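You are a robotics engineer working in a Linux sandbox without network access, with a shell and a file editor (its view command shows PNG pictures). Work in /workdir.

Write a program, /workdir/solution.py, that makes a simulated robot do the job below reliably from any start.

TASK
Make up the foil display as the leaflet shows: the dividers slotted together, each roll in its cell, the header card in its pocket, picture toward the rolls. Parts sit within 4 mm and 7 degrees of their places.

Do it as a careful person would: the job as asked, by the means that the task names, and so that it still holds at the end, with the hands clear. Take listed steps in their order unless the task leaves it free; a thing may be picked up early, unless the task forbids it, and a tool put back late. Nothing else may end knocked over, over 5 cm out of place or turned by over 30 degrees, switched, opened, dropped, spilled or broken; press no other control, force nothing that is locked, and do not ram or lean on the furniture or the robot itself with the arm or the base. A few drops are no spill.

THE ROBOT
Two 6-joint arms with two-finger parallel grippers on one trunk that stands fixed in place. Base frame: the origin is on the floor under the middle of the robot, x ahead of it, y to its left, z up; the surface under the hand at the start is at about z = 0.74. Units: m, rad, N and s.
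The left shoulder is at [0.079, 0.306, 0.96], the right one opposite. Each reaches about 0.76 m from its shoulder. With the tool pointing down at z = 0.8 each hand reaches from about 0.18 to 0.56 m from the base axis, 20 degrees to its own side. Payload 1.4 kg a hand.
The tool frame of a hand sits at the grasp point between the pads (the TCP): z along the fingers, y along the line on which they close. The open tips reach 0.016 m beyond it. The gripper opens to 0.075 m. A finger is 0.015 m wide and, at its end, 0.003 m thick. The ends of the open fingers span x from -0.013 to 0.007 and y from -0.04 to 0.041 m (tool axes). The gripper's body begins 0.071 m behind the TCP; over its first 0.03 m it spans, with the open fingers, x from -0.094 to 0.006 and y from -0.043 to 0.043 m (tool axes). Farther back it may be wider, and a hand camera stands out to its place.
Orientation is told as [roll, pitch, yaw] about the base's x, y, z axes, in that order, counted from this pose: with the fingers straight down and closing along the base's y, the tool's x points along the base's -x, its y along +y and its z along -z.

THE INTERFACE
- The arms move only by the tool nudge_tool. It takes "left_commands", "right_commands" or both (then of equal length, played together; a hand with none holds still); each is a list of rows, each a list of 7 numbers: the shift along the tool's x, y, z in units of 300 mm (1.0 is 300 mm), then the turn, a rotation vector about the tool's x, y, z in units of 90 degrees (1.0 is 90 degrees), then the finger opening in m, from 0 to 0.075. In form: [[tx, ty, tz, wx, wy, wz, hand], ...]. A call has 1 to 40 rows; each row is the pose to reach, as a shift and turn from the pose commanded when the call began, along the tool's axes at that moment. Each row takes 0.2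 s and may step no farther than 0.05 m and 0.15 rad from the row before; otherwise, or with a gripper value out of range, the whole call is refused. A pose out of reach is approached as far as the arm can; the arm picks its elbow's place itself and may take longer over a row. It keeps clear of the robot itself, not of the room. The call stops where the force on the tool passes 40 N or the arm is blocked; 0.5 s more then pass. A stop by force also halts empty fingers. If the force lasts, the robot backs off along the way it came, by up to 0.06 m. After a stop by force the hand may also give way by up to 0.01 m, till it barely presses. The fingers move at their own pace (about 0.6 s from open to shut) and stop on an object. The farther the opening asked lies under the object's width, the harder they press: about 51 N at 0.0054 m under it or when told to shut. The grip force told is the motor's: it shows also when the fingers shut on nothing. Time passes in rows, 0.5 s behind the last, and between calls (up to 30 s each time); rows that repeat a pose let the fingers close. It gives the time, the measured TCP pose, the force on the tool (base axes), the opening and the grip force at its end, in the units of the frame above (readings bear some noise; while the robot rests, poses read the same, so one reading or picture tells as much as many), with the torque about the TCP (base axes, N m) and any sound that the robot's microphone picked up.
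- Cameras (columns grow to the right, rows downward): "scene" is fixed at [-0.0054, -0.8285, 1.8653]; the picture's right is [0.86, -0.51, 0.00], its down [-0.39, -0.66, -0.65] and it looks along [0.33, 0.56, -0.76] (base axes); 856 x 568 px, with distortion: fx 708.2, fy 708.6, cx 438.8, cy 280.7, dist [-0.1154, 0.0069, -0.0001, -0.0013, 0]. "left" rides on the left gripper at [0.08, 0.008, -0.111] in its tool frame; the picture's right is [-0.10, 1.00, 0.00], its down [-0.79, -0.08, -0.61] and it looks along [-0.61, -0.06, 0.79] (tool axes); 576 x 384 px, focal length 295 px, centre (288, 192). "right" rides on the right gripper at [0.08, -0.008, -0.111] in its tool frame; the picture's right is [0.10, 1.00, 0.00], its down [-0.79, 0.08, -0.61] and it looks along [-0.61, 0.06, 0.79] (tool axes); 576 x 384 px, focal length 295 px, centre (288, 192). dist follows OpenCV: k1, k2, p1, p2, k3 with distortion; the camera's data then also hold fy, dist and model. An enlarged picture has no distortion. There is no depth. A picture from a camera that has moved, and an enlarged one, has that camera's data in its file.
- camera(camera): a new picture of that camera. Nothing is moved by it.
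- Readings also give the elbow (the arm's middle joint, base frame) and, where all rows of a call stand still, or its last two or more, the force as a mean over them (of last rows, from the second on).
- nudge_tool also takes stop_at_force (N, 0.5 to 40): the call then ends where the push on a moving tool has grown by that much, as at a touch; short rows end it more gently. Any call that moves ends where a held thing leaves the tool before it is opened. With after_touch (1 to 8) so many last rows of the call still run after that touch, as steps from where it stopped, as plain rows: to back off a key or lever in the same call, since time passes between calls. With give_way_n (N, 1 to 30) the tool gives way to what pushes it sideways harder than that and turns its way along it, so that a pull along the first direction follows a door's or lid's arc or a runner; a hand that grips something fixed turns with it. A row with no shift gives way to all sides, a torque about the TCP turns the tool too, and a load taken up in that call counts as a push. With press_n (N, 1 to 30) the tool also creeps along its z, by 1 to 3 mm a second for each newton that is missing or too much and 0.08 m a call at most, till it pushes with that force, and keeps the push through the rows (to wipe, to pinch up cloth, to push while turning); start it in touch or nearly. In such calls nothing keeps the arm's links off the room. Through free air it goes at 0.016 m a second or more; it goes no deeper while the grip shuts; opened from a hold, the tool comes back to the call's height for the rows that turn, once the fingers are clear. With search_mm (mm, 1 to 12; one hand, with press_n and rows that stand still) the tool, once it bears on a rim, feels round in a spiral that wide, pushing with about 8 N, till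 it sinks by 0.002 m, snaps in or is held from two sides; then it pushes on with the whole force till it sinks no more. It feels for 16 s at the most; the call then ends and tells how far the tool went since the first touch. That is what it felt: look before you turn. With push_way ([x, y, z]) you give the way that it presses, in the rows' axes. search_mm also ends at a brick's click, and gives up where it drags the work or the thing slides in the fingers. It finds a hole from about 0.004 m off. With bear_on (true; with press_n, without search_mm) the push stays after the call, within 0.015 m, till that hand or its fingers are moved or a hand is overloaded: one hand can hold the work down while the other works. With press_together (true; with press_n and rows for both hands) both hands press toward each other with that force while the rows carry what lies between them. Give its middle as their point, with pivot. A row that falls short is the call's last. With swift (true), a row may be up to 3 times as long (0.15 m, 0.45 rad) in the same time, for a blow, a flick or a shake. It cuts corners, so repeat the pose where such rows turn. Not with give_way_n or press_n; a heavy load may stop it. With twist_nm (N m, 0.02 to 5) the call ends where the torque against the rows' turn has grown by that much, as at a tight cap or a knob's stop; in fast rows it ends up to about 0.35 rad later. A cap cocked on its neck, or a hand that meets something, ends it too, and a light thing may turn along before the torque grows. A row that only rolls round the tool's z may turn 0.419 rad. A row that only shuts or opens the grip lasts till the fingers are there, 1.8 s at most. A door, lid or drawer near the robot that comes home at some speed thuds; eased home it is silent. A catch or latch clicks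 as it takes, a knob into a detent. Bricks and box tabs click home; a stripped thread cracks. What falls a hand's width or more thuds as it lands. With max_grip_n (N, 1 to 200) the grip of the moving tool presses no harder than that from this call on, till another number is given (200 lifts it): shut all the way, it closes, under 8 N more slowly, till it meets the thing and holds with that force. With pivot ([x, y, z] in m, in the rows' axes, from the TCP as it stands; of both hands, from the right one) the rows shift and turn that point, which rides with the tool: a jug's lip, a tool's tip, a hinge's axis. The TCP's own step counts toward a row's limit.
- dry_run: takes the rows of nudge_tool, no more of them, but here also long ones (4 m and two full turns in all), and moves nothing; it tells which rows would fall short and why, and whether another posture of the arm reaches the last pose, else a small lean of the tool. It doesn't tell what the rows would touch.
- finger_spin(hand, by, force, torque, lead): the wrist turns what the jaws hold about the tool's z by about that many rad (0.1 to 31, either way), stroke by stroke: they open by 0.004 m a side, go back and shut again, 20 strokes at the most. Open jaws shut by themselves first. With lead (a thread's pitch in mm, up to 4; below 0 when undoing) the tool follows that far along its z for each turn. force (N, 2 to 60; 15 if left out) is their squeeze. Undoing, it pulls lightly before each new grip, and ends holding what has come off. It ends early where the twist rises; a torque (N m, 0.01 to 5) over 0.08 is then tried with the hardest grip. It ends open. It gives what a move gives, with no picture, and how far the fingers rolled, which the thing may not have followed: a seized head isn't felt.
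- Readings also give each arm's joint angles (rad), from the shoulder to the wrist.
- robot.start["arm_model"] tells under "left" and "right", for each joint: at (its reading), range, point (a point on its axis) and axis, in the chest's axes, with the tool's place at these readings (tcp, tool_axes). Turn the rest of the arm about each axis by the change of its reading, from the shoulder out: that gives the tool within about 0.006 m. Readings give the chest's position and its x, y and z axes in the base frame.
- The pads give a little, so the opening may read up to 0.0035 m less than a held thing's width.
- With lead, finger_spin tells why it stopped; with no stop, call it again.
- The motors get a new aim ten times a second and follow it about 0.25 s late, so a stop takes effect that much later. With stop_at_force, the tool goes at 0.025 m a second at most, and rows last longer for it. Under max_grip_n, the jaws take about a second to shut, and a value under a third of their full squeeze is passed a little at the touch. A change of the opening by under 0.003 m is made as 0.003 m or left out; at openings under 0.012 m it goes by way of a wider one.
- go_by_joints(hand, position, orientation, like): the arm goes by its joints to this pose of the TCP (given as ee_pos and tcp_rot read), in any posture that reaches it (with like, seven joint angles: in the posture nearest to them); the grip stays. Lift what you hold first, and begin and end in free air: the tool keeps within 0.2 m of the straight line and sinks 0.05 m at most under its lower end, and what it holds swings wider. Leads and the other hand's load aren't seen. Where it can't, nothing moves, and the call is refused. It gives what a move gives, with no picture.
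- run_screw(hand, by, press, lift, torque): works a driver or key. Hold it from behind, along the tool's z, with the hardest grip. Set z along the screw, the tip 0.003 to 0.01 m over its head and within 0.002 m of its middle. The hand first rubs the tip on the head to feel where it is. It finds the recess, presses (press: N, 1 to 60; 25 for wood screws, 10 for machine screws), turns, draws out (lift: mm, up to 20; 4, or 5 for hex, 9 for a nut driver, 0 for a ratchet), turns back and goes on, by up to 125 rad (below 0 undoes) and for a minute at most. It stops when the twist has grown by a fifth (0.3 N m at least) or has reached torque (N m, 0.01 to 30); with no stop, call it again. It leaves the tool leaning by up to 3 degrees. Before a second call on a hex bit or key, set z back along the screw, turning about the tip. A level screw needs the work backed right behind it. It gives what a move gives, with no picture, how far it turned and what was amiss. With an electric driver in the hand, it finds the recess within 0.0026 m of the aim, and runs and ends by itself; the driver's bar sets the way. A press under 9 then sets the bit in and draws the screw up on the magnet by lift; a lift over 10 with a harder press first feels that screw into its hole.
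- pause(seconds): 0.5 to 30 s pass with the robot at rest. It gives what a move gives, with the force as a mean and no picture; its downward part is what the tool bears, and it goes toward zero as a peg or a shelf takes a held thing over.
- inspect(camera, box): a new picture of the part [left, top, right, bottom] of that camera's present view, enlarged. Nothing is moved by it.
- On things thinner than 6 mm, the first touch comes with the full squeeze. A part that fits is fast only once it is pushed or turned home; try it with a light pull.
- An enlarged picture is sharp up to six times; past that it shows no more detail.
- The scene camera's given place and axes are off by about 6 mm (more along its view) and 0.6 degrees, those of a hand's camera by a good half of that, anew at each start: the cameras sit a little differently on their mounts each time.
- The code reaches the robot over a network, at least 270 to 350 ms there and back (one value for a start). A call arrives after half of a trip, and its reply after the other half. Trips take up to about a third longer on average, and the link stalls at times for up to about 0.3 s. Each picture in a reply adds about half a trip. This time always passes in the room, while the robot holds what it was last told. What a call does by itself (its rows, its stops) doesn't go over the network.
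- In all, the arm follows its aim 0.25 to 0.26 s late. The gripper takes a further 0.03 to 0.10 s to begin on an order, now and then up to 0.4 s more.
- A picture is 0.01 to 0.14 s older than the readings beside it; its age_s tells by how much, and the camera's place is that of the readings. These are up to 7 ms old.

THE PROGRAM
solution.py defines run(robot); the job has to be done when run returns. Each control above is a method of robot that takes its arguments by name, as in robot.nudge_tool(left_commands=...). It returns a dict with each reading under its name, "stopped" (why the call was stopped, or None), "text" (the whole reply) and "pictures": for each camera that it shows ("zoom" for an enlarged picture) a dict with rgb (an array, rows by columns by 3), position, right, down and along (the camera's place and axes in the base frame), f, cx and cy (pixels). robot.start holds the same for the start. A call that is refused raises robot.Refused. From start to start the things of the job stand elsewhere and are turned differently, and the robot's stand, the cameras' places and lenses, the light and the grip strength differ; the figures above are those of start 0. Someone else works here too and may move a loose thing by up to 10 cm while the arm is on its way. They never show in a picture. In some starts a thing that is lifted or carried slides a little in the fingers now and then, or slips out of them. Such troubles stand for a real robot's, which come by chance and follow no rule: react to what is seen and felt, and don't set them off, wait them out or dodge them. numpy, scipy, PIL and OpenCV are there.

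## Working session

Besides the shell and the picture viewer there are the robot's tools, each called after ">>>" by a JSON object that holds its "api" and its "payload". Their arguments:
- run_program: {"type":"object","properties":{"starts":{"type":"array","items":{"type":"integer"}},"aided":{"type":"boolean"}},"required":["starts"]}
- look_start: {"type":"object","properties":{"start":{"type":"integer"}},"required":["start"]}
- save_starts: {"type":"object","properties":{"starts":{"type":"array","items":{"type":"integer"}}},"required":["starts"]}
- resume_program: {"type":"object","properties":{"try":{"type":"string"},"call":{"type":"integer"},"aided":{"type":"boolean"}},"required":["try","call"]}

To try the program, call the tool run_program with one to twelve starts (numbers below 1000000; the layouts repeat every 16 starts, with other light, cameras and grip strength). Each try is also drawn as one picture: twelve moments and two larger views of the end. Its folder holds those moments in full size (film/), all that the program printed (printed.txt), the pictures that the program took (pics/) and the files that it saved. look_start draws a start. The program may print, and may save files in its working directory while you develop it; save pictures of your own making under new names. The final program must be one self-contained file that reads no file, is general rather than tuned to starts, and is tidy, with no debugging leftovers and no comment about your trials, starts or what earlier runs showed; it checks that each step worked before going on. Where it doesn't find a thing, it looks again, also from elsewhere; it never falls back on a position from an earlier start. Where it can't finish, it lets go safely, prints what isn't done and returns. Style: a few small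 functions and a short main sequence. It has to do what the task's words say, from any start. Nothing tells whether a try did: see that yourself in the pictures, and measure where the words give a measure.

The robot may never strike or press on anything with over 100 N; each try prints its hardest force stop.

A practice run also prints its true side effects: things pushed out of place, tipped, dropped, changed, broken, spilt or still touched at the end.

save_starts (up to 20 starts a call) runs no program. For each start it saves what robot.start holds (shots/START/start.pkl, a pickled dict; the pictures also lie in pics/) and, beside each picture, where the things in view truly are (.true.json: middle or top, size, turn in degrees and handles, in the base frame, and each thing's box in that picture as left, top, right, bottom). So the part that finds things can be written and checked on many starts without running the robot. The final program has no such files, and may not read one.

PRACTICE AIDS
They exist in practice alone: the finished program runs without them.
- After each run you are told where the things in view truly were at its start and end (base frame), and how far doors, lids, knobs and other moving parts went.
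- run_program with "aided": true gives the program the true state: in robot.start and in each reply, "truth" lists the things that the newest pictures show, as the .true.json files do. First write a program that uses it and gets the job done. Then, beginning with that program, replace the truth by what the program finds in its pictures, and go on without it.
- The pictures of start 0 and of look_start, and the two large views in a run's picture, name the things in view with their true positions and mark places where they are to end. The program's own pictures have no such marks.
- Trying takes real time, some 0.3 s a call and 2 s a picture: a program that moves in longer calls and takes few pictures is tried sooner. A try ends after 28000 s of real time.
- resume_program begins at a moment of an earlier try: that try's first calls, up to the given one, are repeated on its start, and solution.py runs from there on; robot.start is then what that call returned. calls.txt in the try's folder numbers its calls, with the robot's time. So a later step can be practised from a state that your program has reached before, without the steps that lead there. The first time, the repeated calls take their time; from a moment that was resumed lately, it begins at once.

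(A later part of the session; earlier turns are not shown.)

```bash
cd /workdir; cat src/f_plan.py
```

```text
def look_around(bench, near):
    """Aims a camera at one part of the table after another, the nearest first; yields its arm."""
    places = ((400, -200), (540, -150), (540, -330), (330, -330), (330, -80), (310, -200), (660, -200), (580, 0),
              (450, -450), (380, 130), (500, 270))
    for x, y in sorted(places, key=lambda place: norm(np.subtract(place, near))):
        with contextlib.suppress(Trouble):
            yield face(bench, np.array([x, y, TABLE + 64]), 380)


def face(bench, target, distance, turn=0):
    """Aims the camera on the target's side at it, steeply where the robot's stand would hide it; gives the arm."""
    arm = bench.left if target[1] > 40 else bench.right
    arm.partner.park()
    arm.opening = 75
    arm.travel(arm.vantage(target, distance, arm.azimuth(target) + turn, min(10 + abs(turn) / 3, target[0] / 4 - 70)))
    return arm


def is_vacant(bench, point):
    """Whether no roll is known to have its middle near this point."""
    return all(norm(apply(roll.pose, roll.middle) - point) > 26 for roll in bench.things() if roll.is_round)


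def assign(bench, rolls, finds):
    """Gives each roll its best find at which no other roll stands; tells the score of the least sure."""
    scores = dict.fromkeys(rolls, 0)
    for roll in rolls:
        roll.put(None)
    for score, roll, where in sorted(finds, key=lambda found: -found[0]):
        if score > 0.15 and roll.place is None and is_vacant(bench, apply(where, roll.middle)):
            scores[roll] = score
            roll.put(where)
    return min(scores.values(), default=1)


def survey(bench):
    """Finds the rolls that stand on the table."""
    loose, finds = [roll for roll in bench.rolls if roll.holder is None], []
    for arm in itertools.islice(look_around(bench, (430, -220)), 9):
        for window, worth in ((None, 1), (CLOSE_UP, 0.75)):
            spots = spot_rolls(bench.look(arm, window=window), (230, 800, -520, 160))
            finds += [(worth * score, roll, where) for roll, (score, where) in zip(bench.rolls, spots) if roll in loose]
        if assign(bench, loose, finds) > 0.45:
            break
    say('survey', len(finds) // max(len(loose), 1), *['%s:%s' % (r.name[:3], '-' if r.place is None else '%.0f' % min([norm(t[1][:2] - r.pose[:2, 3]) for t in truth(r.name.split()[0])], default=-1)) for r in loose])


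def examine(bench, roll, spot):
    """Looks at a spot from two sides, and places the roll there if its edges and its colour bear that out."""
    views, close_ups, group, others = [], [], [(roll, pose(*-roll.middle))], bench.scene()
    for turn in (-40, 40):
        arm = face(bench, spot, 300, turn)
        views.append(bench.look(arm))
        close_ups.append(bench.look(arm, window=CLOSE_UP))
    rise = 65 if min(bench.box.distance([spot]), bench.rest.distance([spot])) < 50 else 12
    guesses = stray_poses(views, [stray_colour(view, roll, others) for view in views], roll, spot, rise)
    where, share = max((fit(views, group, guess @ pose(*roll.middle), (5, 5, 5, 8, 8, 8), others, tries=4)
                        for guess in guesses), key=lambda result: result[1])
    shares = [fit([view], group, where, (8, 8, 8, 3, 3, 3), others, tries=4)[1] for view in close_ups]
    middle, where = where[:3, 3], where @ pose(*-roll.middle)
    say('seek', roll.name, spot, '%.2f' % share, middle, where[:3, 2] * 10, truth(roll.name.split()[0]), 'close %.2f %.2f' % tuple(shares), is_vacant(bench, middle), has_colour(views, roll, where, others))
    if max(share, np.mean(shares)) > 0.5 and is_vacant(bench, middle) and has_colour(views, roll, where, others):
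        roll.put(where)


def seek(bench, roll, near):
    """Finds a roll however it lies: first by its colour, then by its edges."""
    roll.put(None)
    tried = []
    for view in map(bench.look, look_around(bench, near)):
        for spot in stray_spots(view, stray_colour(view, roll, bench.scene())):
            if all(norm(spot - old) > 50 for old in tried):
                tried.append(spot)
                with contextlib.suppress(Trouble):
                    examine(bench, roll, spot)
            if roll.place is not None:
                return


def find(bench, arm, base, turns=(0,)):
    """Takes new looks at the box or the rest, near where it is thought to be; gives them in one frame."""
    target, views = base.pose[:3, 3] + [0, 0, 20], []
    arm.opening = 75
    for turn in turns:
        arm.travel(arm.vantage(target, 380, arm.azimuth(target) + turn, 20))
        views.append(bench.look(arm, apply(base.pose, 1.5 * base.corners)))
        where = sight(bench, views[-1], base, base.pose, (12, 12, 5, 1.5, 1.5, 6))
        if len(views) == 1:
            base.put(levelled(where))
        views[-1].camera = base.pose @ inv(where) @ views[-1].camera
    return views


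def seek_upright(bench, part, seat):
    """Finds a fallen flat part that still stands, however askew, near its seat in the box or its slot in the rest."""
    options, top = [], pose(z=part.corners[-1, 2] - 2)
    for base, place in ((bench.box, seat), (bench.rest, bench.slots[part])):
        hunt(bench, bench.left, base)
        views, others = find(bench, bench.left, base, (0, 30, -30)), bench.scene(part)
        flats = [body for body, _ in others if body in bench.slots]
        for step in np.random.default_rng(0).normal([0, 0, 15, 0, 0, 0], [5, 10, 12, 14, 10, 3], (40, 6)):
            where, share = fit(views, [(part, inv(top))], base.pose @ place @ from_step(step) @ top,
                               (6, 10, 10, 12, 8, 4), others, enough=0.9, tries=2)
            if where[2, 2] > 0.75 and all(flat.distance([where[:3, 3]]) > 4 for flat in flats):
                options.append((share, where @ inv(top), base))
                say('   upright', base.name, '%.2f' % share, step_between(base.pose @ place, where @ inv(top)))
    share, where, base = max(options, key=lambda option: option[0], default=(0, None, None))
    say('seek upright', part.name, base and base.name, '%.2f' % share, base and apply(where, part.middle), base and step_between(bench.box.pose @ seat, where)[3:], [t for t in truth('divider') if t[1][2] not in (764, 766)])
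    if share > 0.7:
        part.put(where, base)


# ---------------------------------------------------------------- planning

ROLL_OPENING, ROLL_GRIP, CARD_GRIP, SLOT_PLAY = 54, 37, 95, 7


def fingers_at(x, y, z, yaw=0, tilt=20):
    """The tool pose that has its fingertips at this point."""
    return hand_pose(x, y, z, yaw, tilt) @ pose(z=-16)


class Job:
    """How a part goes into the box.

    seat is its pose in the box and grip the tool's pose on the part. The other poses count from
    the seat: the part is first looked at in entry, is steered to within play of start, and then
    goes through the stages, after each of which it has to be seen within leeway of its way.
    """

    def __init__(self, part, arm, seat, grip, entry, start, play, stages, leeway):
        self.part, self.arm, self.seat, self.grip = part, arm, seat, grip
        self.entry, self.start, self.play, self.stages = entry, start, play, stages
        self.leeway, self.is_done = leeway, False

    def can_seat(self, box, span=503):
        steps = (np.eye(4), pose(z=13) @ self.entry)
        return all(self.arm.reaches(box @ self.seat @ step @ self.grip, span) for step in steps)


def on_corner(corner, x, y, z, lean):
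    """The pose of a flat part that leans, with its lowest corner at x, y, z."""
    return pose(x, y, z, pitch=lean * np.sign(corner)) @ pose(-corner)


def divider_job(bench, index):
    """One corner dips in first and is drawn against the wall, so that the other end clears the far wall."""
    aside = PITCH / 2 * (-1) ** index
    seat = pose(MIDDLE + aside, 0, FLOOR, yaw=-90) if index < 2 else pose(MIDDLE, -aside, FLOOR)
    way = [on_corner(-62, x, 0, z, lean) for x, z, lean in (
        (-60.5, 35 if index < 2 else 41, 4), (-60.5, 29, 4), (-66, 28, 4), (-65.5, 22.5, 4), (-62.5, 20, 1.5))]
    stages = [way[1:], [pose(z=10)], [pose(z=-1)]]
    return Job(bench.dividers[index], bench.left, seat, fingers_at(0, 0, 18), pose(z=15) @ way[0],
               way[0], 1.1, stages, (5, 4, 3.5))


def roll_job(bench, index):
    """The roll is held by its upper half, and slides the last of the way by itself."""
    seat = pose(MIDDLE + PITCH * (1 - index // 3), PITCH * (1 - index % 3), FLOOR, yaw=45)
    return Job(bench.rolls[index], bench.right, seat, fingers_at(0, 0, ROLL_GRIP, tilt=40), pose(z=73),
               pose(z=43), 1.1, [[pose(z=30)], [pose(z=21)]], (12, 12, 6))


def card_job(bench):
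    """One corner is led to the pocket's tall back wall and down it, and is then drawn against the pocket's end."""
    way = [on_corner(61.5, *place) for place in (
        (55, -3.7, 43, 3.5), (54, -3.7, 33, 3.5), (54, 3.5, 32.5, 3.5), (56, 4.5, 30, 3.5), (57, 2, 26, 3.5),
        (67, 1.5, 27, 3.5), (66, 1, 22.5, 3.5), (63.5, 0.5, 19, 1))]
    stages = [way[1:3], way[3:5], way[5:], [pose(z=-1)]]
    return Job(bench.card, bench.left, pose(64.8, 0, FLOOR, yaw=-90), fingers_at(0, 0, CARD_GRIP, tilt=25),
               pose(0, 12, 8) @ way[0], way[0], 1.9, stages, (6, 5.5, 3.5))


def list_jobs(bench):
    """The leaflet's steps."""
    return ([divider_job(bench, index) for index in range(4)] + [roll_job(bench, index) for index in range(9)]
            + [card_job(bench)])


def above(thing, where, grip, gap):
    """The gripping pose, raised till the fingertips are gap above the top of a thing that stands there."""
    depth = apply(where, thing.corners)[:, 2].max() - apply(where @ grip, [0, 0, 16])[2]
    return pose(z=depth + gap) @ where @ grip


def can_take(arm, thing, where, grip, span=503):
    return arm.reaches(where @ grip, span) and arm.reaches(above(thing, where, grip, 20), span)


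def plan_rest(bench, job):
    """The place, along its own length, to which the rest has to be drawn for the card to be in reach."""
    for pull, tilt in sorted(itertools.product(range(0, 200, 10), (25, 20, 10, 0)), key=lambda p: p[0] - 3 * p[1]):
        where, job.grip = levelled(bench.rest.pose) @ pose(-pull), fingers_at(0, 0, CARD_GRIP, tilt=tilt)
        on_table = apply(where, bench.rest.corners)[:, 0].min() > 225
        if on_table and can_take(job.arm, job.part, where @ job.part.place, job.grip, 490):
            return where
    raise Trouble("the header card cannot be brought within reach")


def plan_box(bench, jobs, others, turns):
    """The cheapest way for the box, past the other things, to a place at which all these jobs are in reach."""
    start = levelled(bench.box.pose)
    points = np.vstack([apply(thing.pose, thing.points[::3]) for thing in others])
    steps = [(np.array(step), norm(np.multiply(step, [1, 1, 2])))
             for step in itertools.product((-10, 0, 10), (-10, 0, 10), turns)]
    queue, ways = [(0, (0, 0, 0), None)], {None: []}
    while queue:
        cost, move, last = heapq.heappop(queue)
        if move in ways:
            continue
        where = pose(*move[:2]) @ start @ pose(yaw=move[2])
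        ways[move] = ways[last] + [where]
        outside = np.abs(apply(inv(where), points)[:, :2]) - bench.box.corners[-1, :2]
        room = (norm(np.maximum(outside, 0), axis=1) + np.minimum(outside.max(1), 0)).min()
        if room > 15 and all(job.can_seat(where, 488) for job in reversed(jobs)):
            return ways[move]
        if where[0, 3] > 345 and -20 <= move[2] <= 60 and cost < 700:
            for step, length in steps:
                heapq.heappush(queue, (cost + length * (1 + np.exp((15 - room) / 5)), tuple(move + step), move))
    raise Trouble("the box cannot be brought within reach")


def room_for(points, things):
    """How far, up to 10 mm, the points stay from the things and the table."""
    near = [thing for thing in things if norm(thing.pose[:2, 3] - points[:, :2].mean(0)) < 280]
    return min([thing.distance(points) for thing in near] + [points[:, 2].min() - TABLE, 10])


def plan_drag(bench, jobs):
    """An empty hand, what it holds the box by (a wall, or a full box's middle roll), its grip, and its way."""
    box, sides = bench.box, [side for side in (1, -1) if bench.rolls[4 - side].holder is not bench.box]
    others = [other for other in bench.things() if box not in (other, other.holder)]
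    thing, way = box if sides else bench.rolls[4], plan_box(bench, jobs, others, (-5, 0, 5) if sides else [0])
    holds = [(-48, 64.6 * side, 16, 0) for side in sides] or [(0, 0, 52, -90), (0, 0, 52, 0)]
    places, options = [where @ inv(box.pose) @ thing.pose for where in way], []
    for arm, tilt, hold in itertools.product((bench.left, bench.right), (25, 18, 40, 10), holds):
        grip, hand = fingers_at(*hold, tilt), hand_points(22)
        reached = list(itertools.takewhile(lambda place: can_take(arm, thing, place, grip, 505), places))
        if arm.opening and len(reached) > 1:
            room = min(room_for(apply(place @ grip, hand), others) for place in reached[::3] + reached[-1:])
            options.append((room + 10 * len(reached) / len(way), arm, thing, grip, way[:len(reached)]))
    if not options:
        raise Trouble("the box is out of reach")
    return max(options, key=lambda option: option[0])[1:]


def plan_roll(bench, job):
    """Sets the job's grip and turns the round roll's frame for reach and room; tells whether that can be done."""
    roll, arm, box, hand = job.part, job.arm, levelled(bench.box.pose), hand_points(ROLL_OPENING)
    others, options = [thing for thing in bench.things() if thing is not roll], []
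    for tilt in range(20, 56, 5):
        job.grip = fingers_at(0, 0, ROLL_GRIP, tilt=tilt)
        at_seat = apply(box @ job.seat @ job.stages[-1][-1] @ job.grip, hand)
        room = room_for(at_seat, [thing for thing in others if thing.is_round and thing.holder is None])
        for turn in range(-70, 71, 10) if job.can_seat(box, 495) else ():
            where = pose(*roll.pose[:2, 3], TABLE, arm.azimuth(roll.pose[:, 3]) + turn)
            if can_take(arm, roll, where, job.grip, 497):
                lens = above(roll, where, job.grip, 27) @ arm.mount[:, 3]
                view = room_for(np.linspace(lens[:3], apply(where, roll.middle), 20), others)
                clear = min(room, room_for(apply(where @ job.grip, hand), others))
                merit = clear + 0.1 * view - 0.25 * tilt - 0.04 * abs(turn)
                options.append((merit, job.grip, where))
    if options:
        _, job.grip, where = max(options, key=lambda option: option[0])
        roll.put(where)
    return bool(options)


def plan_flat(bench, job):
    """Turns the job's grip about the fingertips till the hand reaches both the flat part and its seat."""
    grip = job.grip
    for turn in (0, 8, -8, 16, -16, 24):
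        job.grip = grip @ pose(z=16, pitch=turn) @ pose(z=-16)
        if can_take(job.arm, job.part, job.part.pose, job.grip, 508) and job.can_seat(levelled(bench.box.pose), 508):
            return
    job.grip = grip
    raise Trouble(f"the {job.part.name} is out of reach")


def stands(roll):
    return abs(roll.pose[2, 2]) > 0.97 and apply(roll.pose, roll.middle)[2] < TABLE + 46


def standing_tilt(grip):
    """The tool's tilt at which a roll, held by its sides in that grip, stands upright."""
    return (bearing(grip[2, [2, 0]]) + 90) % 180 - 90


def plan_rescue(bench, roll):
    """The arm, opening and grip with which to take a stray roll, and the tilt at which it then stands, if any."""
    middle, axis = apply(roll.pose, roll.middle), roll.pose[:3, 2] * np.sign(roll.pose[2, 2])
    others, options = [thing for thing in bench.things() if thing is not roll], []
    for arm, turn, tilt, along in itertools.product((bench.right, bench.left), range(-112, 113, 4),
                                                    (-35, -15, 0, 15, 30, 50, 63), (0, 18)):
        tool = hand_pose(*middle + along * axis, arm.azimuth(middle) + turn, tilt) @ pose(z=-11)
        grip, skew = inv(roll.pose) @ tool, abs(axis @ tool[:3, 1])
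        opening = ROLL_OPENING if skew < 0.036 else 75 if skew > 0.995 and not along else None
        if opening and can_take(arm, roll, roll.pose, grip, 500):
            upright = standing_tilt(grip) if opening < 75 and -44 < standing_tilt(grip) < 59 + 6 * stands(roll) else None
            room = min(room_for(apply(tool, hand_points(opening)), others), 6)
            merit = room + 4 * (upright is not None) - 0.15 * along - 0.01 * abs(turn) - 5 * skew * (opening < 75)
            options.append((merit, arm, opening, grip, upright))
    if not options:
        raise Trouble(f"the {roll.name} lies out of reach")
    return max(options, key=lambda option: option[0])[1:]


def plan_set_down(bench, arm, roll, grip, upright):
    """The tool pose that sets a held roll on the nearest roomy spot, upright or else lying."""
    others, hand = [thing for thing in bench.things() if thing is not roll], hand_points(75)
    tilt = upright
    if upright is None:
        tilt = (bearing(inv(grip)[[2, 0], 2]) % 180 - 90) * (abs(grip[2, 1]) < 0.5)
    options = []
    for x, y, turn in itertools.product(range(310, 500, 30), range(-400, 121, 30), range(-100, 101, 25)):
        tool = hand_pose(x, y, 0, arm.azimuth([x, y]) + turn, tilt)
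        tool[2, 3] = TABLE + 2 - apply(tool @ inv(grip), roll.points)[:, 2].min()
        if all(arm.reaches(pose(z=lift) @ tool, 495) for lift in (0, 80)):
            spot = np.array([[x, y, TABLE + 25]])
            gap = min(min(thing.distance(spot) for thing in others), 75 if upright is not None else 130)
            options.append((gap - 0.1 * norm((tool - roll.pose)[:2, 3]) - 0.05 * abs(turn), tool))
    for _, tool in sorted(options, key=lambda option: -option[0]):
        if room_for(apply(tool, hand), others) > 3:
            return tool
    raise Trouble(f"there is no room to stand the {roll.name} up")


def push_stances(bench, base, way):
    """Openings and tool poses for a push along x on a wall at x = 0: with both fingertips, or the side of one."""
    height, lean = (8, 0) if base is bench.rest else (22, 15)
    sideways = [(6, pose(-9, 0, height, pitch=-lean) @ fingers_at(0, 0, 0, yaw, tilt))
                for tilt in (15, 0) for yaw in (-90, 90)]
    if base is bench.rest:
        return sideways
    return [(50, fingers_at(-7, 0, 24, tilt=tilt)) for tilt in (45, 35, 25)] + sideways * int(way == 0)


def strokes(bench, base, gap):
    """The pushes that would narrow the gap, the best first: the base's new pose, the opening and the tool's stops."""
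    sideways = abs(gap[1]) > 22 or gap[0] < 22 and base is bench.box
    for axis, aside in itertools.product((1, 0) if sideways else (0,), (0, -10, 10, -20, 20)):
        shift = np.copysign(max(abs(gap[axis]), 20), gap[axis]) * np.eye(2)[axis]
        turn = np.clip(gap[5], -0.35 * norm(shift), 0.35 * norm(shift))
        goal, way = base.pose @ pose(*shift, yaw=turn), bearing(shift)
        wall = pose(MIDDLE * axis, yaw=way) @ pose(-base.corners[:, axis].max(), aside - 40 * turn / norm(shift))
        for opening, stance in push_stances(bench, base, way):
            start, touch = base.pose @ wall @ pose(-15) @ stance, wall @ stance
            yield goal, opening, [pose(z=60) @ start, start, base.pose @ touch, pose(z=3) @ goal @ touch]


def plan_push(bench, base, gap):
    """A stroke that meets nothing else, the header card least of all, and the arm for it."""
    others = [thing for thing in bench.things() if base not in (thing, thing.holder) or thing is bench.card]
    for (goal, opening, stops), arm in itertools.product(strokes(bench, base, gap), (bench.left, bench.right)):
        if arm.opening and all(arm.reaches(stop) for stop in stops):
            room = min(room_for(apply(stop, hand_points(opening)), others) for stop in stops[:3])
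            loose = [thing for thing in others if thing.holder is not base]
            passes = room_for(apply(goal @ pose(z=10), base.points), loose) > 5
            if room > (8 if base is bench.box else 4) and passes and "would meet" not in arm.hindrance(stops):
                return arm, opening, stops, goal
    raise Trouble(f"the {base.name} cannot be pushed back")
```

```bash
cd /workdir; cat src/g_work.py src/h_job.py src/z_main.py
```

```text
# ---------------------------------------------------------------- handling

def carrying_height(thing):
    return TABLE + 150 if thing.is_round else TRAVEL


def clear_of_card(bench, thing, grip):
    """The grip, leaned away from the tall card where that stands next to the thing."""
    if thing is not bench.dividers[3] or thing.holder is not bench.rest:
        return grip
    return pose(0, 0, 30, roll=14 * np.sign(thing.place[0, 1])) @ pose(0, 0, -30) @ grip


def reach_round(arm, goal):
    """Lowers the open fingers to the goal, and once more if they stray without landing; tells if they are there."""
    arm.shift(goal)
    for _ in range(2):
        gap = (arm.pose - goal)[:3, 3]
        if norm(gap) > 4.5 and gap[2] < 10:
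            arm.shift(pose(z=13) @ goal, goal, pace=3)
    return norm((arm.pose - goal)[:3, 3]) < 6.5


def grasp(bench, arm, thing, grip, opening):
    """Looks at a thing from just above, comes down on it and shuts the fingers."""
    base, approach = thing.holder or thing, clear_of_card(bench, thing, grip)
    arm.opening = opening
    arm.travel(above(thing, thing.pose, approach, 39), carrying_height(thing))
    arm.move(pose(z=-12) @ arm.aim, pace=4)
    view, doubt = bench.look(arm), (7, 7, 4, 1.5, 1.5, 2)
    base.put(sight_roll(bench, view, base, doubt) if base.is_round else sight(bench, view, base, base.pose, doubt))
    arm.shift(above(thing, thing.pose, approach, 9), pace=3)
    if not reach_round(arm, thing.pose @ approach):
        raise Trouble(f"the fingers do not get round the {thing.name}")
    if approach is not grip:
        arm.shift(thing.pose @ between(approach, grip, 0.85))
    arm.grip(0, max_grip_n=30)
    say('grasped', thing.name, 'w %.1f' % arm.width, step_between(thing.pose @ grip, arm.pose))
    if not arm.holds(thing):
        raise Trouble(f"the fingers missed the {thing.name}")


def let_go(arm, opening, rise=35):
    arm.grip(opening)
    arm.move(pose(z=rise) @ arm.aim, pace=8)


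def drag(bench, arm, thing, grip, way):
    """Slides the box or the rest along a way of poses, holding it by thing."""
    base, opening = thing.holder or thing, 46 if thing.is_round else 22
    arm.partner.park()
    grasp(bench, arm, thing, grip, opening)
    stops = [pose(z=1) @ where @ inv(levelled(base.pose)) @ arm.pose for where in way[2:-1:2] + way[-1:]]
    arm.shift(*stops, pace=10)
    arm.shift(stops[-1], pace=10)
    arm.move(between(arm.pose, arm.aim, 0.6))
    let_go(arm, opening)
    base.put(way[-1])
    find(bench, arm, base)


def turn_to_reach(arm, divider, grip):
    if not can_take(arm, divider, divider.pose, grip):
        divider.place = divider.place @ pose(yaw=180)


def arrange(bench, jobs):
    """Brings the rest and the box within reach for the jobs that are left."""
    left, card, coming = bench.left, jobs[-1], [job for job in jobs if not job.is_done]
    waiting = [job for job in jobs if job.part.holder is bench.rest and left.opening]
    for span in range(497, 506, 2) if len(waiting) == 5 else [506] * 5:
        rest = levelled(bench.rest.pose)
        if card in waiting and not can_take(left, card.part, rest @ card.part.place, card.grip, span):
            goal = plan_rest(bench, card)
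            if norm((goal - bench.rest.pose)[:2, 3]) > 5:
                turn_to_reach(left, waiting[0].part, waiting[0].grip)
                drag(bench, left, waiting[0].part, waiting[0].grip, [goal @ pose(-SLOT_PLAY)])
        elif not all(job.can_seat(levelled(bench.box.pose), span) for job in coming):
            drag(bench, *plan_drag(bench, coming))
        else:
            return
    raise Trouble("the box and the rest cannot be brought within reach")


def push_back(bench, base):
    """Pushes the box or the rest till it stands near where it stood before it was drawn up."""
    for _ in range(6):
        hunt(bench, bench.left, base)
        base.put(levelled(base.pose))
        gap = step_between(base.pose, bench.homes[base])
        say('push', base.name, gap)
        if norm(gap[:2]) < 35 and abs(gap[5]) < 22:
            return
        bench.left.park()
        arm, opening, (over, start, touch, end), goal = plan_push(bench, base, gap)
        arm.opening = opening
        arm.travel(over)
        arm.shift(pose(z=20) @ start, pace=8)
        arm.shift(start)
        arm.shift(touch, end, pace=5, stop_at_force=20)
        arm.move(over @ inv(touch) @ arm.pose, pace=8)
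        base.put(goal)
        bench.right.park()
    raise Trouble(f"the {base.name} is not back in its place")


class Watcher:
    """The idle arm, posted to see a seat from the side of the hand that works there.

    The hand that holds the tall card cannot see the box, so the card is watched from two posts.
    Each post is kept with the box's pose as it is seen from there.
    """

    def __init__(self, bench, job):
        self.bench, self.job, self.arm = bench, job, job.arm.partner
        box = levelled(bench.box.pose)
        yaw = bearing((box @ job.seat)[:, 0]) - 90 * self.arm.side
        yaw += np.clip(self.arm.azimuth(box[:, 3]) - yaw, -15, 15)
        stands = (([45, 0, 30], 65), ([10, -15, 30], 0)) if job.part is bench.card else (([0, 0, 30], 0),)
        self.arm.opening, self.posts = 75, []
        for target, turn in stands:
            self.posts.append([self.plan_post(box, apply(box, target), yaw + turn), box])
        self.arm.travel(self.posts[-1][0])

    def room_at(self, post, work):
        """How clear, up to 40 mm, a post and the way from the one before keep of the other hand's poses."""
        arm, worker = self.arm, self.job.arm
        way = [between(last, post, share) for last, _ in self.posts for share in (0.5, 0.75)] + [post]
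        gap = min(cdist(arm.outline(own), worker.outline(other)).min() for own in way for other in work)
        nearer = [pose(26, -30 * arm.side) @ own for own in way for _ in work]
        report = arm.robot.dry_run(**arm.rows(nearer), **worker.rows(work * len(way)))["text"]
        return min(gap, 40) - 40 * ("would meet" in report)

    def plan_post(self, box, target, yaw):
        """The first post that keeps well clear of the working arm, or else the clearest."""
        job, options = self.job, []
        work = [box @ job.seat @ pose(z=z) @ job.grip for z in (job.entry[2, 3] + 15, 0)]
        for outward, distance in itertools.product((0, 15, 30, 45), (430, 470)):
            with contextlib.suppress(Trouble):
                post = self.arm.vantage(target, distance, yaw - outward * self.arm.side, 28)
                options.append((self.room_at(post, work), post))
                if options[-1][0] == 40:
                    break
        if not options:
            raise Trouble(f"the {self.arm.name} camera cannot get to see the box")
        return max(options, key=lambda option: option[0])[1]

    def views(self):
        """Two views, brought into one frame by the box that both show."""
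        bench, box, job, views = self.bench, self.bench.box, self.job, []
        field = np.vstack([corners(-75, 75, -70, 70, 0, 110), apply(job.seat @ job.start, job.part.corners)])
        if len(self.posts) == 1:
            views.append(bench.look(job.arm, apply(box.pose, field)))
            box.put(sight(bench, views[0], box, box.pose, (5, 5, 4, 1.5, 1.5, 1.5)))
        self.posts.reverse()
        for post in self.posts:
            if norm(step_between(self.arm.aim, post[0])) > 10:
                self.arm.travel(post[0])
            views.append(bench.look(self.arm, apply(post[1], field)))
            post[1] = sight(bench, views[-1], box, post[1], (6, 6, 5, 1.5, 1.5, 1.5))
            views[-1].camera = box.pose @ inv(post[1]) @ views[-1].camera
        return views

    def measure(self):
        """Finds how the part sits in the hand."""
        arm, part = self.job.arm, self.job.part
        if not arm.holds(part):
            raise Trouble(f"the {part.name} is not in the hand")
        views, held, others = self.views(), [(part, part.place)], self.bench.scene(part)
        where, share = fit(views, held, arm.pose, (3, 1.5, 3, 1.5, 2, 1.5), others, enough=0.92, tries=5)
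        if share < 0.65:
            wider, better = fit(views, held, arm.pose, (7, 2, 7, 2, 12, 2), others, tries=20)
            if better > share + 0.05:
                where, share = wider, better
        if part is self.bench.card:
            edge_on = min(views, key=lambda view: abs(apply(inv(part.pose), view.camera[:3, 3])[1]))
            where = fit([edge_on], held, where, (0.01, 1.5, 0.01, 3, 0.01, 3), others, enough=0.93, tries=4)[0]
        if share > 0.35:
            part.put(where @ part.place, arm)


def judge(bench, job):
    """Marks the job as done if its part was last seen at home."""
    job.is_done = job.part.holder is bench.box and max(miss(job.part, bench.box.pose @ job.seat)[:3]) < 3.2
    if job.is_done:
        job.part.place = job.seat


def check_seat(bench, job, views):
    """Looks in the views for the job's part at its seat."""
    part, seat = job.part, bench.box.pose @ job.seat
    where, share = fit(views, [(part, np.eye(4))], seat, (1.5, 1.5, 6, 2, 3, 1), bench.scene(part), enough=0.7)
    say('seat', part.name, '%.2f' % share, step_between(seat, where))
    if share > 0.5:
        part.put(where, bench.box)
        judge(bench, job)


def miss(part, goal):
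    """How far a part's foot is from where goal has it: lengthwise, sideways, above and below."""
    feet = np.outer([-62, 62], [not part.is_round, 0, 0])
    offsets = apply(inv(goal) @ part.pose, feet) - feet
    return np.r_[np.abs(offsets[:, :2]).max(0), offsets[:, 2].max(), -offsets[:, 2].min()]


def lead(bench, job, watcher, *way, pace):
    """Moves the held part through poses counted from its seat, looks, and gives its miss from the last."""
    job.arm.shift(*[bench.box.pose @ job.seat @ step @ inv(job.part.place) for step in way], pace=pace)
    watcher.measure()
    say('lead', job.part.name, '%.0f' % way[-1][2, 3], step_between(bench.box.pose @ job.seat @ way[-1], job.part.pose), 'grip', step_between(inv(job.grip), job.part.place), 'F', _STATE['reply'][job.arm.name + '_ft_force'][2])
    return miss(job.part, bench.box.pose @ job.seat @ way[-1])


def steer(bench, job, watcher, goal, play):
    """Brings the held part to the goal, always from above, so that the joints trail alike.

    Tells whether it got there without landing on something.
    """
    aim = goal
    for _ in range(7):
        lead(bench, job, watcher, pose(z=13) @ aim, aim, pace=1.5)
        seat = bench.box.pose @ job.seat
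        gaps = miss(job.part, seat @ goal)
        if gaps[2] > 12 or job.arm.upthrust > 20:
            return False
        if norm(gaps[:2]) < play and max(gaps[2:]) < 1.6 * play:
            break
        aim = between(inv(seat) @ job.part.pose, goal, 0.75 if max(gaps) < 2 else 1)
    return True


def descend(bench, job, watcher):
    """Leads the held part down stage by stage; tells whether it got through all of them."""
    for stage in job.stages:
        excess = lead(bench, job, watcher, *stage, pace=1.5)[:3] - job.leeway
        if max(excess) > 0 and all(excess < (2, 5, 2)):
            excess = lead(bench, job, watcher, stage[-1], pace=1.5)[:3] - job.leeway
        if max(excess) > 0:
            say('STUCK', excess)
            return False
    return True


def insert(bench, job, watcher):
    for _ in range(3):
        steer(bench, job, watcher, job.entry, 3.5)
        if steer(bench, job, watcher, job.start, job.play) and descend(bench, job, watcher):
            return
        clear = bench.box.pose @ job.seat @ pose(z=15) @ job.entry @ inv(job.part.place)
        job.arm.move(pose(z=clear[2, 3] - job.arm.pose[2, 3]) @ job.arm.pose, clear, pace=6)
    raise Trouble(f"the {job.part.name} does not go in")


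def stand_up(bench, roll):
    """Takes a fallen or far roll and stands it near by, or lays it where that can be done next."""
    arm, opening, grip, upright = plan_rescue(bench, roll)
    goal = plan_set_down(bench, arm, roll, grip, upright)
    say('rescue', arm.name, opening, upright, (roll.pose @ grip)[:3, 3], 'to', goal[:3, 3])
    arm.partner.park()
    grasp(bench, arm, roll, grip, opening)
    roll.put(None)
    arm.move(pose(z=40) @ arm.aim, pace=6)
    arm.travel(pose(z=40) @ goal, TABLE + 160)
    arm.shift(pose(z=15) @ goal)
    arm.shift(goal, pace=3)
    let_go(arm, opening, 70)
    roll.put(goal @ inv(grip))
    arm.park()


def make_ready(bench, job):
    """Sees to it that a roll stands where one grip takes it all the way to its cell."""
    for _ in range(3):
        if stands(job.part) and plan_roll(bench, job):
            return
        stand_up(bench, job.part)
    raise Trouble(f"the {job.part.name} does not stand within reach")


def pick_up(bench, job):
    arm, part = job.arm, job.part
    if part.place is None:
        raise Trouble(f"the {part.name} is not to be seen")
    if part.is_round:
        make_ready(bench, job)
    elif part.holder is bench.box:
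        plan_flat(bench, job)
    elif part is not bench.card:
        turn_to_reach(arm, part, job.grip)
    grasp(bench, arm, part, job.grip, 22 if part in bench.dividers else ROLL_OPENING)
    rise = 45 if part.holder is bench.box else 25
    part.holder, part.place = arm, inv(job.grip)
    arm.move(pose(z=rise) @ arm.aim, pace=6)


def put_in(bench, job):
    """Carries the part to the box, a roll well away from the table's edge, and seats it."""
    arm, part = job.arm, job.part
    watcher = Watcher(bench, job)
    goal = bench.box.pose @ job.seat @ pose(z=15) @ job.entry @ job.grip
    arm.travel(goal, carrying_height(part), inland=440 if part.is_round else 0)
    insert(bench, job, watcher)
    let_go(arm, 43 if part.is_round else 14, 65 if part is bench.card else 35)
    part.put(None)
    check_seat(bench, job, watcher.views())


def set_down(bench, job):
    """Leaves a part that did not go in on a free spot of the table."""
    arm, part = job.arm, job.part
    goal = plan_set_down(bench, arm, part, inv(part.place), standing_tilt(inv(part.place)) if part.is_round else 20)
    arm.travel(pose(z=40) @ goal)
    arm.shift(goal, pace=3)
    let_go(arm, 75, 70)
    part.put(None)


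# ---------------------------------------------------------------- the job

def take_stock(bench, job, is_thorough):
    """After a mishap: lifts the hands and finds the things anew."""
    part, near = job.part, job.arm.pose[:2, 3]
    has_fallen = part.holder is job.arm and not job.arm.holds(part)
    if has_fallen:
        part.put(None)
    for arm in (job.arm, job.arm.partner):
        if part.holder is not arm:
            let_go(arm, min(arm.width + 10, 75) if arm.opening == 0 else arm.opening)
        arm.park()
    idle = job.arm.partner
    hunt(bench, idle, bench.box)
    if part.holder is job.arm:
        if not part.is_round or norm(step_between(inv(job.grip), part.place)) < 14:
            job.grip = inv(part.place)
            return
        idle.park()
        set_down(bench, job)
        job.arm.park()
    if part.holder is not bench.rest:
        check_seat(bench, job, find(bench, idle, bench.box, (25, -25)))
    if not part.is_round:
        idle.park()
        hunt(bench, bench.left, bench.rest)
        if has_fallen or part.place is None or is_thorough and not job.is_done:
            seek_upright(bench, part, job.seat)
            judge(bench, job)
    elif not job.is_done:
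        part.put(None)
        survey(bench)
        if part.place is None or is_thorough:
            seek(bench, part, near)


def complete(bench, jobs, job):
    for attempt in range(8):
        try:
            if attempt:
                take_stock(bench, job, attempt % 2 == 0)
            if not job.is_done:
                arrange(bench, jobs)
                if job.part.holder is not job.arm:
                    pick_up(bench, job)
                put_in(bench, job)
        except Trouble as trouble:
            print(f"Trying again: {trouble}.")
            say('TROUBLE', trouble)
        if job.is_done:
            return
    raise Trouble(f"the {job.part.name} could not be put in")


def check_again(bench, job):
    """A last look at a part that was in, now that the box has been pushed."""
    if job.is_done:
        views = find(bench, bench.left, bench.box, (25, -25))
        job.is_done = False
        check_seat(bench, job, views)


def clear_up(bench, jobs):
    """Empties the hands, puts back what was drawn up and parks the arms; says what of that fails."""
    steps = [(set_down, bench, job) for job in jobs if job.part.holder is job.arm] + [(bench.right.park,)]
    steps += [(push_back, bench, base) for base in bench.homes]
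    steps += [(check_again, bench, jobs[-1]), (bench.left.park,), (bench.right.park,)]
    for step, *arguments in steps:
        try:
            step(*arguments)
        except (Trouble, bench.robot.Refused) as trouble:
            print(f"Not done: {trouble}.")


def run(robot):
    bench = Bench(robot)
    jobs = list_jobs(bench)
    try:
        calibrate(bench)
        hunt(bench, bench.left, bench.rest)
        bench.homes = {base: levelled(base.pose) for base in (bench.rest, bench.box)}
        bench.left.park()
        survey(bench)
        for arm, own_jobs in itertools.groupby(jobs, lambda job: job.arm):
            arm.partner.park()
            for job in own_jobs:
                say('JOB', job.part.name)
                complete(bench, jobs, job)
    except (Trouble, robot.Refused) as trouble:
        print(f"Stopped: {trouble}.")
    clear_up(bench, jobs)
    missing = [job.part.name for job in jobs if not job.is_done]
    print(f"Not put in: {', '.join(missing)}." if missing else "The display is made up.")
```

```bash
cd /workdir; cat dev/x32.py; cat dev/hook.py; cat tmp/t5.py tmp/t6.py tmp/t3.py; cat tmp/o1.txt | tail -30; cat tmp/ev.sh
```

```text
_rng = np.random.default_rng()
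_plan = {}
_pick_up, _put_in = pick_up, put_in
def _kind(part):
    if part not in _plan: _plan[part] = _rng.choice(['drop', 'far', 'near'], p=[.5, .3, .2]) if part.is_round else None
    return _plan[part]
def pick_up(bench, job):
    roll, arm = job.part, job.arm
    if _kind(roll) in ('far', 'near') and roll.place is not None and stands(roll):
        far = _plan[roll] == 'far'; _plan[roll] = 'done'; old = roll.pose; others = [t for t in bench.things() if t is not roll]
        for _ in range(400):
            grip = fingers_at(0, 0, 47, tilt=63) if far else fingers_at(0, 0, 40, tilt=_rng.uniform(15, 50))
            a = _rng.uniform(0, 6.283); xy = [_rng.uniform(660, 706), _rng.uniform(-420, 20)] if far else old[:2, 3] + _rng.uniform(50, 100) * np.array([np.cos(a), np.sin(a)])
            here = pose(*old[:2, 3], TABLE, arm.azimuth(old[:, 3]) + _rng.uniform(-50, 50)); there = pose(*xy, TABLE, arm.azimuth(xy) + _rng.uniform(-40, 40) * (not far))
            if 265 < xy[0] < 706 and xy[1] > -450 and all(can_take(arm, roll, w, grip, 500) and room_for(apply(w @ grip, hand_points(60)), others) > 6 for w in (here, there)) \
                    and room_for(apply(there, roll.points) + [0, 0, 12], others) > 9:
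                roll.put(here); grasp(bench, arm, roll, grip, ROLL_OPENING); arm.move(pose(z=40) @ arm.aim, pace=6)
                arm.travel(pose(z=40) @ there @ grip, TABLE + 160); arm.shift(pose(z=15) @ there @ grip); arm.shift(pose(z=1) @ there @ grip, pace=3); let_go(arm, 60, 70)
                roll.put(old); say('MOVED', roll.name, old[:2, 3], np.array(xy)); break
    _pick_up(bench, job)
def put_in(bench, job):
    if _kind(job.part) == 'drop':
        _plan[job.part] = 'done'; arm = job.arm
        Watcher(bench, job)
        path = arm.path(arm.way_to(bench.box.pose @ job.seat @ pose(z=15) @ job.entry @ job.grip, carrying_height(job.part), 440), 30)
        k = _rng.integers(1, len(path) + 1); arm.follow(path[:k]); arm.opening = 50; arm.follow((path[k:] + path[-1:] * 3)[:3]); arm.grip(0)
        say('DROP', job.part.name, k, len(path), arm.pose[:3, 3]); raise Trouble('let go on purpose')
    _put_in(bench, job)
def run(robot):
    bench = Bench(robot); jobs = list_jobs(bench)
    calibrate(bench); hunt(bench, bench.left, bench.rest)
    bench.homes = {base: levelled(base.pose) for base in (bench.rest, bench.box)}
    bench.left.park(); survey(bench)
    for arm, own_jobs in itertools.groupby(jobs[:13], lambda job: job.arm):
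        arm.partner.park()
        for job in own_jobs:
            say('JOB', job.part.name)
            try: complete(bench, jobs, job)
            except Trouble as t: say('GAVE UP', t); print('GAVE UP', t); job.is_done = True; job.part.put(None)
    bench.left.park(); bench.right.park()

# ---- development hooks
import pickle, time, traceback
np.set_printoptions(precision=1,suppress=True,linewidth=200)
_LOG=[];_TXT=open('log.txt','w');_STATE={'call':0,'truth':{}}
def say(*a):
    print('[%d]'%_STATE['call'],*a,file=_TXT,flush=True)
class _Robot:
    def __init__(s,r): s.r=r;s.start=r.start;s.Refused=r.Refused
    def __getattr__(s,n):
        f=getattr(s.r,n)
        def g(**k):
            _snap();o=f(**k);_STATE['call']+=1
            if o.get('truth'): _STATE['truth']=o['truth']
            if n in('camera','inspect') and 'arms' in _STATE:
                p=list(o['pictures'].values())[0];a=_STATE['arms'][k['camera']]
                d=step_between(a.reading@a._m0,camera_pose(p))
                if norm(d)>2.5: say('  drift',d)
            if 'clock' in o: _STATE['reply']=o
            odd=[l for l in o['text'].split('\n') if n=='nudge_tool' and not l.startswith(('clock','left_','right_','chest','left joints','right joints','stops so far'))]
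            if odd or o.get('stopped'): say('TEXT',o.get('stopped'),odd)
            return o
        return g
_View_init=View.__init__
def _vi(s,picture,camera,hulls):
    _View_init(s,picture,camera,hulls);s.id=len(_LOG)
    _LOG.append(dict(rgb=cv2.imencode('.jpg',picture['rgb'],[cv2.IMWRITE_JPEG_QUALITY,97,cv2.IMWRITE_JPEG_SAMPLING_FACTOR,cv2.IMWRITE_JPEG_SAMPLING_FACTOR_444])[1],f=picture['f'],cx=picture['cx'],cy=picture['cy'],camera=camera,hulls=hulls,truth=_STATE['truth'],call=_STATE['call'],fits=[]))
View.__init__=_vi
_fit=fit
def fit(views,group,guess,doubt,others=(),**k):
    t=time.time();w,q=_fit(views,group,guess,doubt,others,**k)
    say('fit',group[0][0].name,[v.id for v in views],'q %.2f'%q,'moved',step_between(guess,w),'%.1fs'%(time.time()-t))
    _LOG[views[0].id]['fits'].append(dict(views=[(v.id,v.camera) for v in views],group=[(b.name,p) for b,p in group],guess=guess,doubt=doubt,others=[(b.name,p) for b,p in others],where=w,q=q))
    return w,q
_search=search
def search(*a):
    w,s=_search(*a);say('search',a[1][0][0].name,a[0].id,'%.2f'%s,w[:2,3],'%.0f'%bearing(w[:,0]));return w,s
_solve=solve_offsets
def solve_offsets(bench,sightings,mounts,tips):
    t=time.time();m=_solve(bench,sightings,mounts,tips)
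    if len(tips)==2:
        say('calib miss %.1f n %d %.1fs'%(m,len(sightings),time.time()-t),'box',bench.box.pose[:2,3],'%.1f'%bearing(bench.box.pose[:,0]))
        for a in mounts: say('   ',a.name,a.offsets,'mount',(a.mount-mounts[a])[:3,3],step_between(mounts[a],a.mount)[3:])
        pickle.dump(([(a.name,q,s) for a,q,s in sightings],{a.name:m for a,m in mounts.items()},{a.name:t for a,t in tips.items()}),open('calib.pkl','wb'))
    return m
_run=run
def run(robot):
    try: _run(_Robot(robot))
    except Exception: say(traceback.format_exc());print(traceback.format_exc()[-700:])
    finally: _snap();pickle.dump(_SNAPS,open('states.pkl','wb'));pickle.dump(_LOG,open('views.pkl','wb'));_TXT.close()
_follow=Arm.follow
def _fo(s,goals,**k):
    j0=s.joints.copy();o=_follow(s,goals,**k);m=step_between(goals[-1],s.pose)
    if norm(m[:3])>12 or norm(m[3:])>3.5 or _STATE.get('verbose'):
        j,sp=s.angles_for(goals[-1])
        say('  mv',s.name[0],len(goals),'to',goals[-1][:3,3],'miss',s.pose[:3,3]-goals[-1][:3,3],'dj',s.joints-j,'span %.0f'%sp,'F',np.array(_STATE['reply'][s.name+'_ft_force']),'w %.1f'%s.width,*(['j',j] if norm(m[:3])>8 else []))
    return o
Arm.follow=_fo
_Arm_init=Arm.__init__
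def _ai(s,robot,name):
    _Arm_init(s,robot,name);s._m0=s.mount.copy();_STATE.setdefault('arms',{})[name]=s
Arm.__init__=_ai
# state snapshots for resuming
_SNAPS={}
def _snap():
    b=_STATE.get('bench');J=_STATE.get('jobs')
    if b is None or J is None: return
    T=[b.box,b.rest,b.card]+b.dividers+b.rolls
    _SNAPS[_STATE['call']]=dict(arms={a.name:(a.offsets.copy(),a.mount.copy(),a.slack,a.opening,a.command) for a in(b.left,b.right)},
        things={t.name:(t.holder and t.holder.name,t.place) for t in T},jobs=[(j.grip,j.is_done) for j in J],homes={k.name:v for k,v in b.homes.items()})
def restore(robot,run,call):
    st=dict(robot.start);st['pictures']={n:robot.r.camera(camera=n)['pictures'][n] for n in('left','right')};robot.start=st
    b=Bench(robot);J=list_jobs(b);s=pickle.load(open(f'/workdir/runs/{run}/states.pkl','rb'))[call];_STATE['call']=call+2
    T={t.name:t for t in [b.box,b.rest,b.card,b.left,b.right]+b.dividers+b.rolls}
    for a in(b.left,b.right): o,a.mount,a.slack,a.opening,a.command=s['arms'][a.name];a.set_offsets(o)
    for n,(h,p) in s['things'].items(): T[n].holder,T[n].place=T.get(h),p
    for j,(g,d) in zip(J,s['jobs']): j.grip,j.is_done=g,d
    b.homes={T[k]:v for k,v in s.get('homes',{}).items()}
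    return b,J
_list_jobs=list_jobs
def list_jobs(b):
    _STATE['bench']=b;_STATE['jobs']=_list_jobs(b);return _STATE['jobs']
def truth(*names):
    return [(t['name'][:9],np.round(np.array(t['centre'])*1e3),t['yaw'],t['tilt']) for t in _STATE['truth'] if any(n in t['name'] for n in names)]
def restore_old(robot,run,done):
    st=dict(robot.start);st['pictures']={n:robot.r.camera(camera=n)['pictures'][n] for n in('left','right')};robot.start=st
    b=Bench(robot);J=list_jobs(b);S,M,F=pickle.load(open(f'/workdir/runs/{run}/calib.pkl','rb'));A={'left':b.left,'right':b.right}
    S=[(A[n],q,s) for n,q,s in S];b.box.put(levelled(tool_at(S[0][0].side,S[0][1])@M[S[0][0].name]@S[0][2]))
    solve_offsets(b,S,{A[n]:m for n,m in M.items()},{A[n]:m for n,m in F.items()})
    for j in J[:done]: j.is_done=True;j.part.holder,j.part.place=b.box,j.seat
    return b,J
_hind=Arm.hindrance
def _hi(s,stops):
    r=_hind(s,stops)
    if r: say('HIND',s.name,len(stops),s.aim[:3,3],stops[-1][:3,3],r[:150])
    return r
Arm.hindrance=_hi
_post=Watcher.plan_post;_room=Watcher.room_at
def _ra(s,post,work):
    r=_room(s,post,work);_STATE.setdefault('rooms',[]).append(int(r));return r
Watcher.room_at=_ra
def _pp(s,box,target,yaw):
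    _STATE['rooms']=[];p=_post(s,box,target,yaw);j=s.job
    say('post',j.part.name[:9],p[:3,3],'dist %.0f turn %.0f'%(norm((p@s.arm.mount)[:3,3]-target),bearing(p[:,2])-yaw),_STATE['rooms']);return p
Watcher.plan_post=_pp
exec(open('/workdir/tmp/lib.py').read())
import re
ims=[]
for run in ('067_start114','067_start110','067_start103'):
    V=load(run)
    for l in open(f'/workdir/runs/{run}/log.txt'):
        m=re.match(r'\[\d+\] fit \w+ roll (\[\d+, \d+\])',l)
        if m: last=eval(m.group(1))
        m=re.match(r'\[(\d+)\] seek (\w+ roll) \[([^\]]*)\] (\S+) .*array\(\[([^\]]*)\]\), (\S+), (\d+)',l)
        if not m or (run=='067_start110' and 480<int(m.group(1))<935): continue
        roll=BODY[m.group(2)];spot=np.array(m.group(3).split(),float);tc=np.array(m.group(5).split(','),float)
        views=[V[j] for j in last];cu=[V[j+1] for j in last];o=[(BODY[n],p) for n,p in V.log[last[0]]['fits'][0]['others']];G=[(roll,pose(*-roll.middle))]
        [b.put(p) for b,p in o];rise=65 if min(b.distance([spot]) for b,p in o if b.name in('box','rest'))<50 else 12
        cols=[stray_colour(v,roll,o) for v in views]
        w,sh=max((fit(views,G,g@pose(*roll.middle),(5,5,5,8,8,8),o,tries=4) for g in stray_poses(views,cols,roll,spot,rise)),key=lambda r:r[1])
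        each=[fit([v],G,w,(8,8,8,3,3,3),o,tries=4)[1] for v in cu]
        print(run,m.group(1),roll.name[:6],'spot %.0f err %.0f'%(norm(spot-tc),norm(w[:3,3]-tc)),'tilt %.0f/%s'%(np.degrees(np.arccos(abs(w[2,2]))),m.group(7)),'joint %.2f (%s)'%(sh,m.group(4)),np.round(each,2),has_colour(views,roll,w@pose(*-roll.middle),o),rise,min([round(norm(apply(p,b.middle)-w[:3,3])) for b,p in o if b.is_round]),flush=True)
        if (run,m.group(1)) in(('067_start114','505'),('067_start110','1246')):
            for v,c in zip(views,cols): ims+=[draw(v,G,w,o,scale=.7),cv2.resize(cv2.cvtColor(np.uint8(127*(c+1)),cv2.COLOR_GRAY2BGR),None,fx=.7,fy=.7)]
mont(ims,'/workdir/tmp/m.png',4)
exec(open('/workdir/tmp/lib.py').read())
import re
run='067_start114';V=load(run)
for l in open(f'/workdir/runs/{run}/log.txt'):
    m=re.match(r'\[\d+\] fit \w+ roll (\[\d+, \d+\])',l)
    if m: last=eval(m.group(1))
    if l.startswith('[505] seek'): break
roll=BODY['silver roll'];views=[V[j] for j in last];cu=[V[j+1] for j in last];o=[(BODY[n],p) for n,p in V.log[last[0]]['fits'][0]['others']];G=[(roll,pose(*-roll.middle))]
print(last,[t for t in V.log[last[0]]['truth'] if 'silver' in t['name']])
w=pose(634,-70,758.4,13+90,pitch=90);ims=[]
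w,q=fit(views,G,w,(5,5,5,3,3,3),o,tries=12);print(w[:3,3],w[:3,2],q)
for v in cu:
    w2,q=fit([v],G,w,(8,8,8,3,3,3),o,tries=8);print(q)
    p=v.pixels(apply(inv(v.camera),w[:3,3])).astype(int);cr=lambda im:im[max(0,4*(p[1]-60)):4*(p[1]+60),4*(p[0]-70):4*(p[0]+70)]
    ims+=[cr(cv2.resize(np.uint8(v.rgb[:,:,::-1]),None,fx=4,fy=4,interpolation=cv2.INTER_CUBIC)),cr(draw(v,G,w2,o,4)),cr(cv2.resize(cv2.cvtColor(np.uint8(v.features[...,3]*490),cv2.COLOR_GRAY2BGR),None,fx=4,fy=4))]
mont(ims,'/workdir/tmp/m.png',3,.8)
exec(open('/workdir/tmp/lib.py').read())
def mk(l,c=None): return View(dict(rgb=cv2.imdecode(l['rgb'],1),f=l['f'],cx=l['cx'],cy=l['cy']),l['camera'] if c is None else c,l['hulls'])
class B:
    def scene(s,r): return s.o
b=B();n=0
for run,i,l,T,ft in pickle.load(open('/workdir/tmp/closeset.pkl','rb')):
    roll=BODY[ft['group'][0][0]];roll.put(ft['guess']);b.o=[(BODY[n],q) for n,q in ft['others']];v=mk(l)
    t=[t for t in T if t['name'].split()[0]==roll.name.split()[0]];d=norm(np.array(t[0]['centre'])*1e3-apply(roll.pose,roll.middle)) if t else 999
    if ft['q']>.65:
        ok=has_colour([v],roll,ft['where'],b.o)
        if ok!=(d<32): print('good fit',run,i,roll.name,'d %.0f'%d,ok)
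        continue
    try: w=sight_roll(b,v,roll);r='found %.0f'%norm((w-roll.pose)[:3,3])
    except Trouble: r='no'
    if (r=='no')==(d<32): print(run,i,roll.name,'q %.2f d %.0f'%(ft['q'],d),r)
    else: n+=1
print(n,'right')
067_start114 486 silver spot 204 err 205 tilt 33/90 joint 0.35 (0.14) [0.36 0.28] True 12 134
067_start114 494 silver spot 121 err 126 tilt 35/90 joint 0.18 (0.03) [0.21 0.08] True 12 107
067_start114 505 silver spot 10 err 8 tilt 70/90 joint 0.27 (0.28) [0.19 0.15] True 12 40
067_start114 522 silver spot 361 err 345 tilt 0/90 joint 0.66 (0.67) [0.53 0.62] True 12 4
067_start114 670 orange spot 143 err 142 tilt 90/58 joint 0.77 (0.74) [0.94 0.92] False 12 58
067_start114 910 orange spot 39 err 3 tilt 52/52 joint 0.90 (0.90) [0.95 0.91] True 65 40
067_start114 1079 red ro spot 12 err 20 tilt 58/0 joint 0.26 (0.35) [0.25 0.27] True 65 20
067_start114 1111 red ro spot 55 err 29 tilt 63/0 joint 0.21 (0.31) [0.21 0.16] True 65 28
067_start114 1228 red ro spot 17 err 7 tilt 56/0 joint 0.45 (0.86) [0.55 0.42] True 65 7
067_start110 404 silver spot 885 err 908 tilt 27/0 joint 0.45 (0.04) [0.14 0.14] True 12 235
067_start110 414 silver spot 881 err 905 tilt 21/0 joint 0.34 (0.17) [0.31 0.14] True 12 82
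067_start110 427 silver spot 907 err 937 tilt 32/0 joint 0.50 (0.16) [0.14 0.35] True 12 338
067_start110 443 silver spot 878 err 899 tilt 23/0 joint 0.23 (0.08) [0.14 0.12] True 12 144
067_start110 464 silver spot 876 err 906 tilt 22/0 joint 0.13 (0.22) [0.33 0.13] True 12 80
067_start110 1002 orange spot 38 err 12 tilt 48/50 joint 0.64 (0.64) [0.94 0.91] True 65 85
067_start110 1246 pink r spot 38 err 7 tilt 78/101 joint 0.44 (0.32) [0.61 0.7 ] True 65 56
067_start110 1261 pink r spot 54 err 7 tilt 73/101 joint 0.43 (0.45) [0.31 0.55] True 65 43
067_start110 1414 purple spot 20 err 20 tilt 2/0 joint 0.91 (0.91) [0.98 0.94] True 12 90
067_start110 1579 blue r spot 33 err 7 tilt 56/59 joint 0.61 (0.66) [0.88 0.87] True 65 55
067_start110 1722 green  spot 24 err 14 tilt 89/90 joint 0.66 (0.65) [0.7  0.84] True 12 135
067_start110 1805 green  spot 14 err 12 tilt 89/90 joint 0.81 (0.83) [0.79 0.7 ] True 12 56
067_start110 1876 green  spot 14 err 14 tilt 88/90 joint 0.71 (0.77) [0.82 0.79] True 12 133
067_start110 1931 green  spot 22 err 14 tilt 86/90 joint 0.81 (0.80) [0.82 0.77] True 12 133
067_start110 1986 green  spot 19 err 14 tilt 86/90 joint 0.83 (0.85) [0.82 0.8 ] True 12 128
067_start103 317 gold r spot 8 err 6 tilt 90/90 joint 0.73 (0.74) [0.93 0.91] True 12 54
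067_start103 923 green  spot 12 err 6 tilt 89/90 joint 0.70 (0.75) [0.85 0.79] True 12 155
067_start103 1098 black  spot 30 err 4 tilt 89/90 joint 0.81 (0.69) [0.7  0.94] True 12 133
#!/bin/bash
grep -E "${2:-JOB|TROUBLE|seat|TEXT|seek|rescue|push|Error|mv }" /workdir/runs/$1/log.txt | grep -v "None \['stops so far" | sed 's/  */ /g; s/\[ /[/g' | cut -c1-${3:-170}
```

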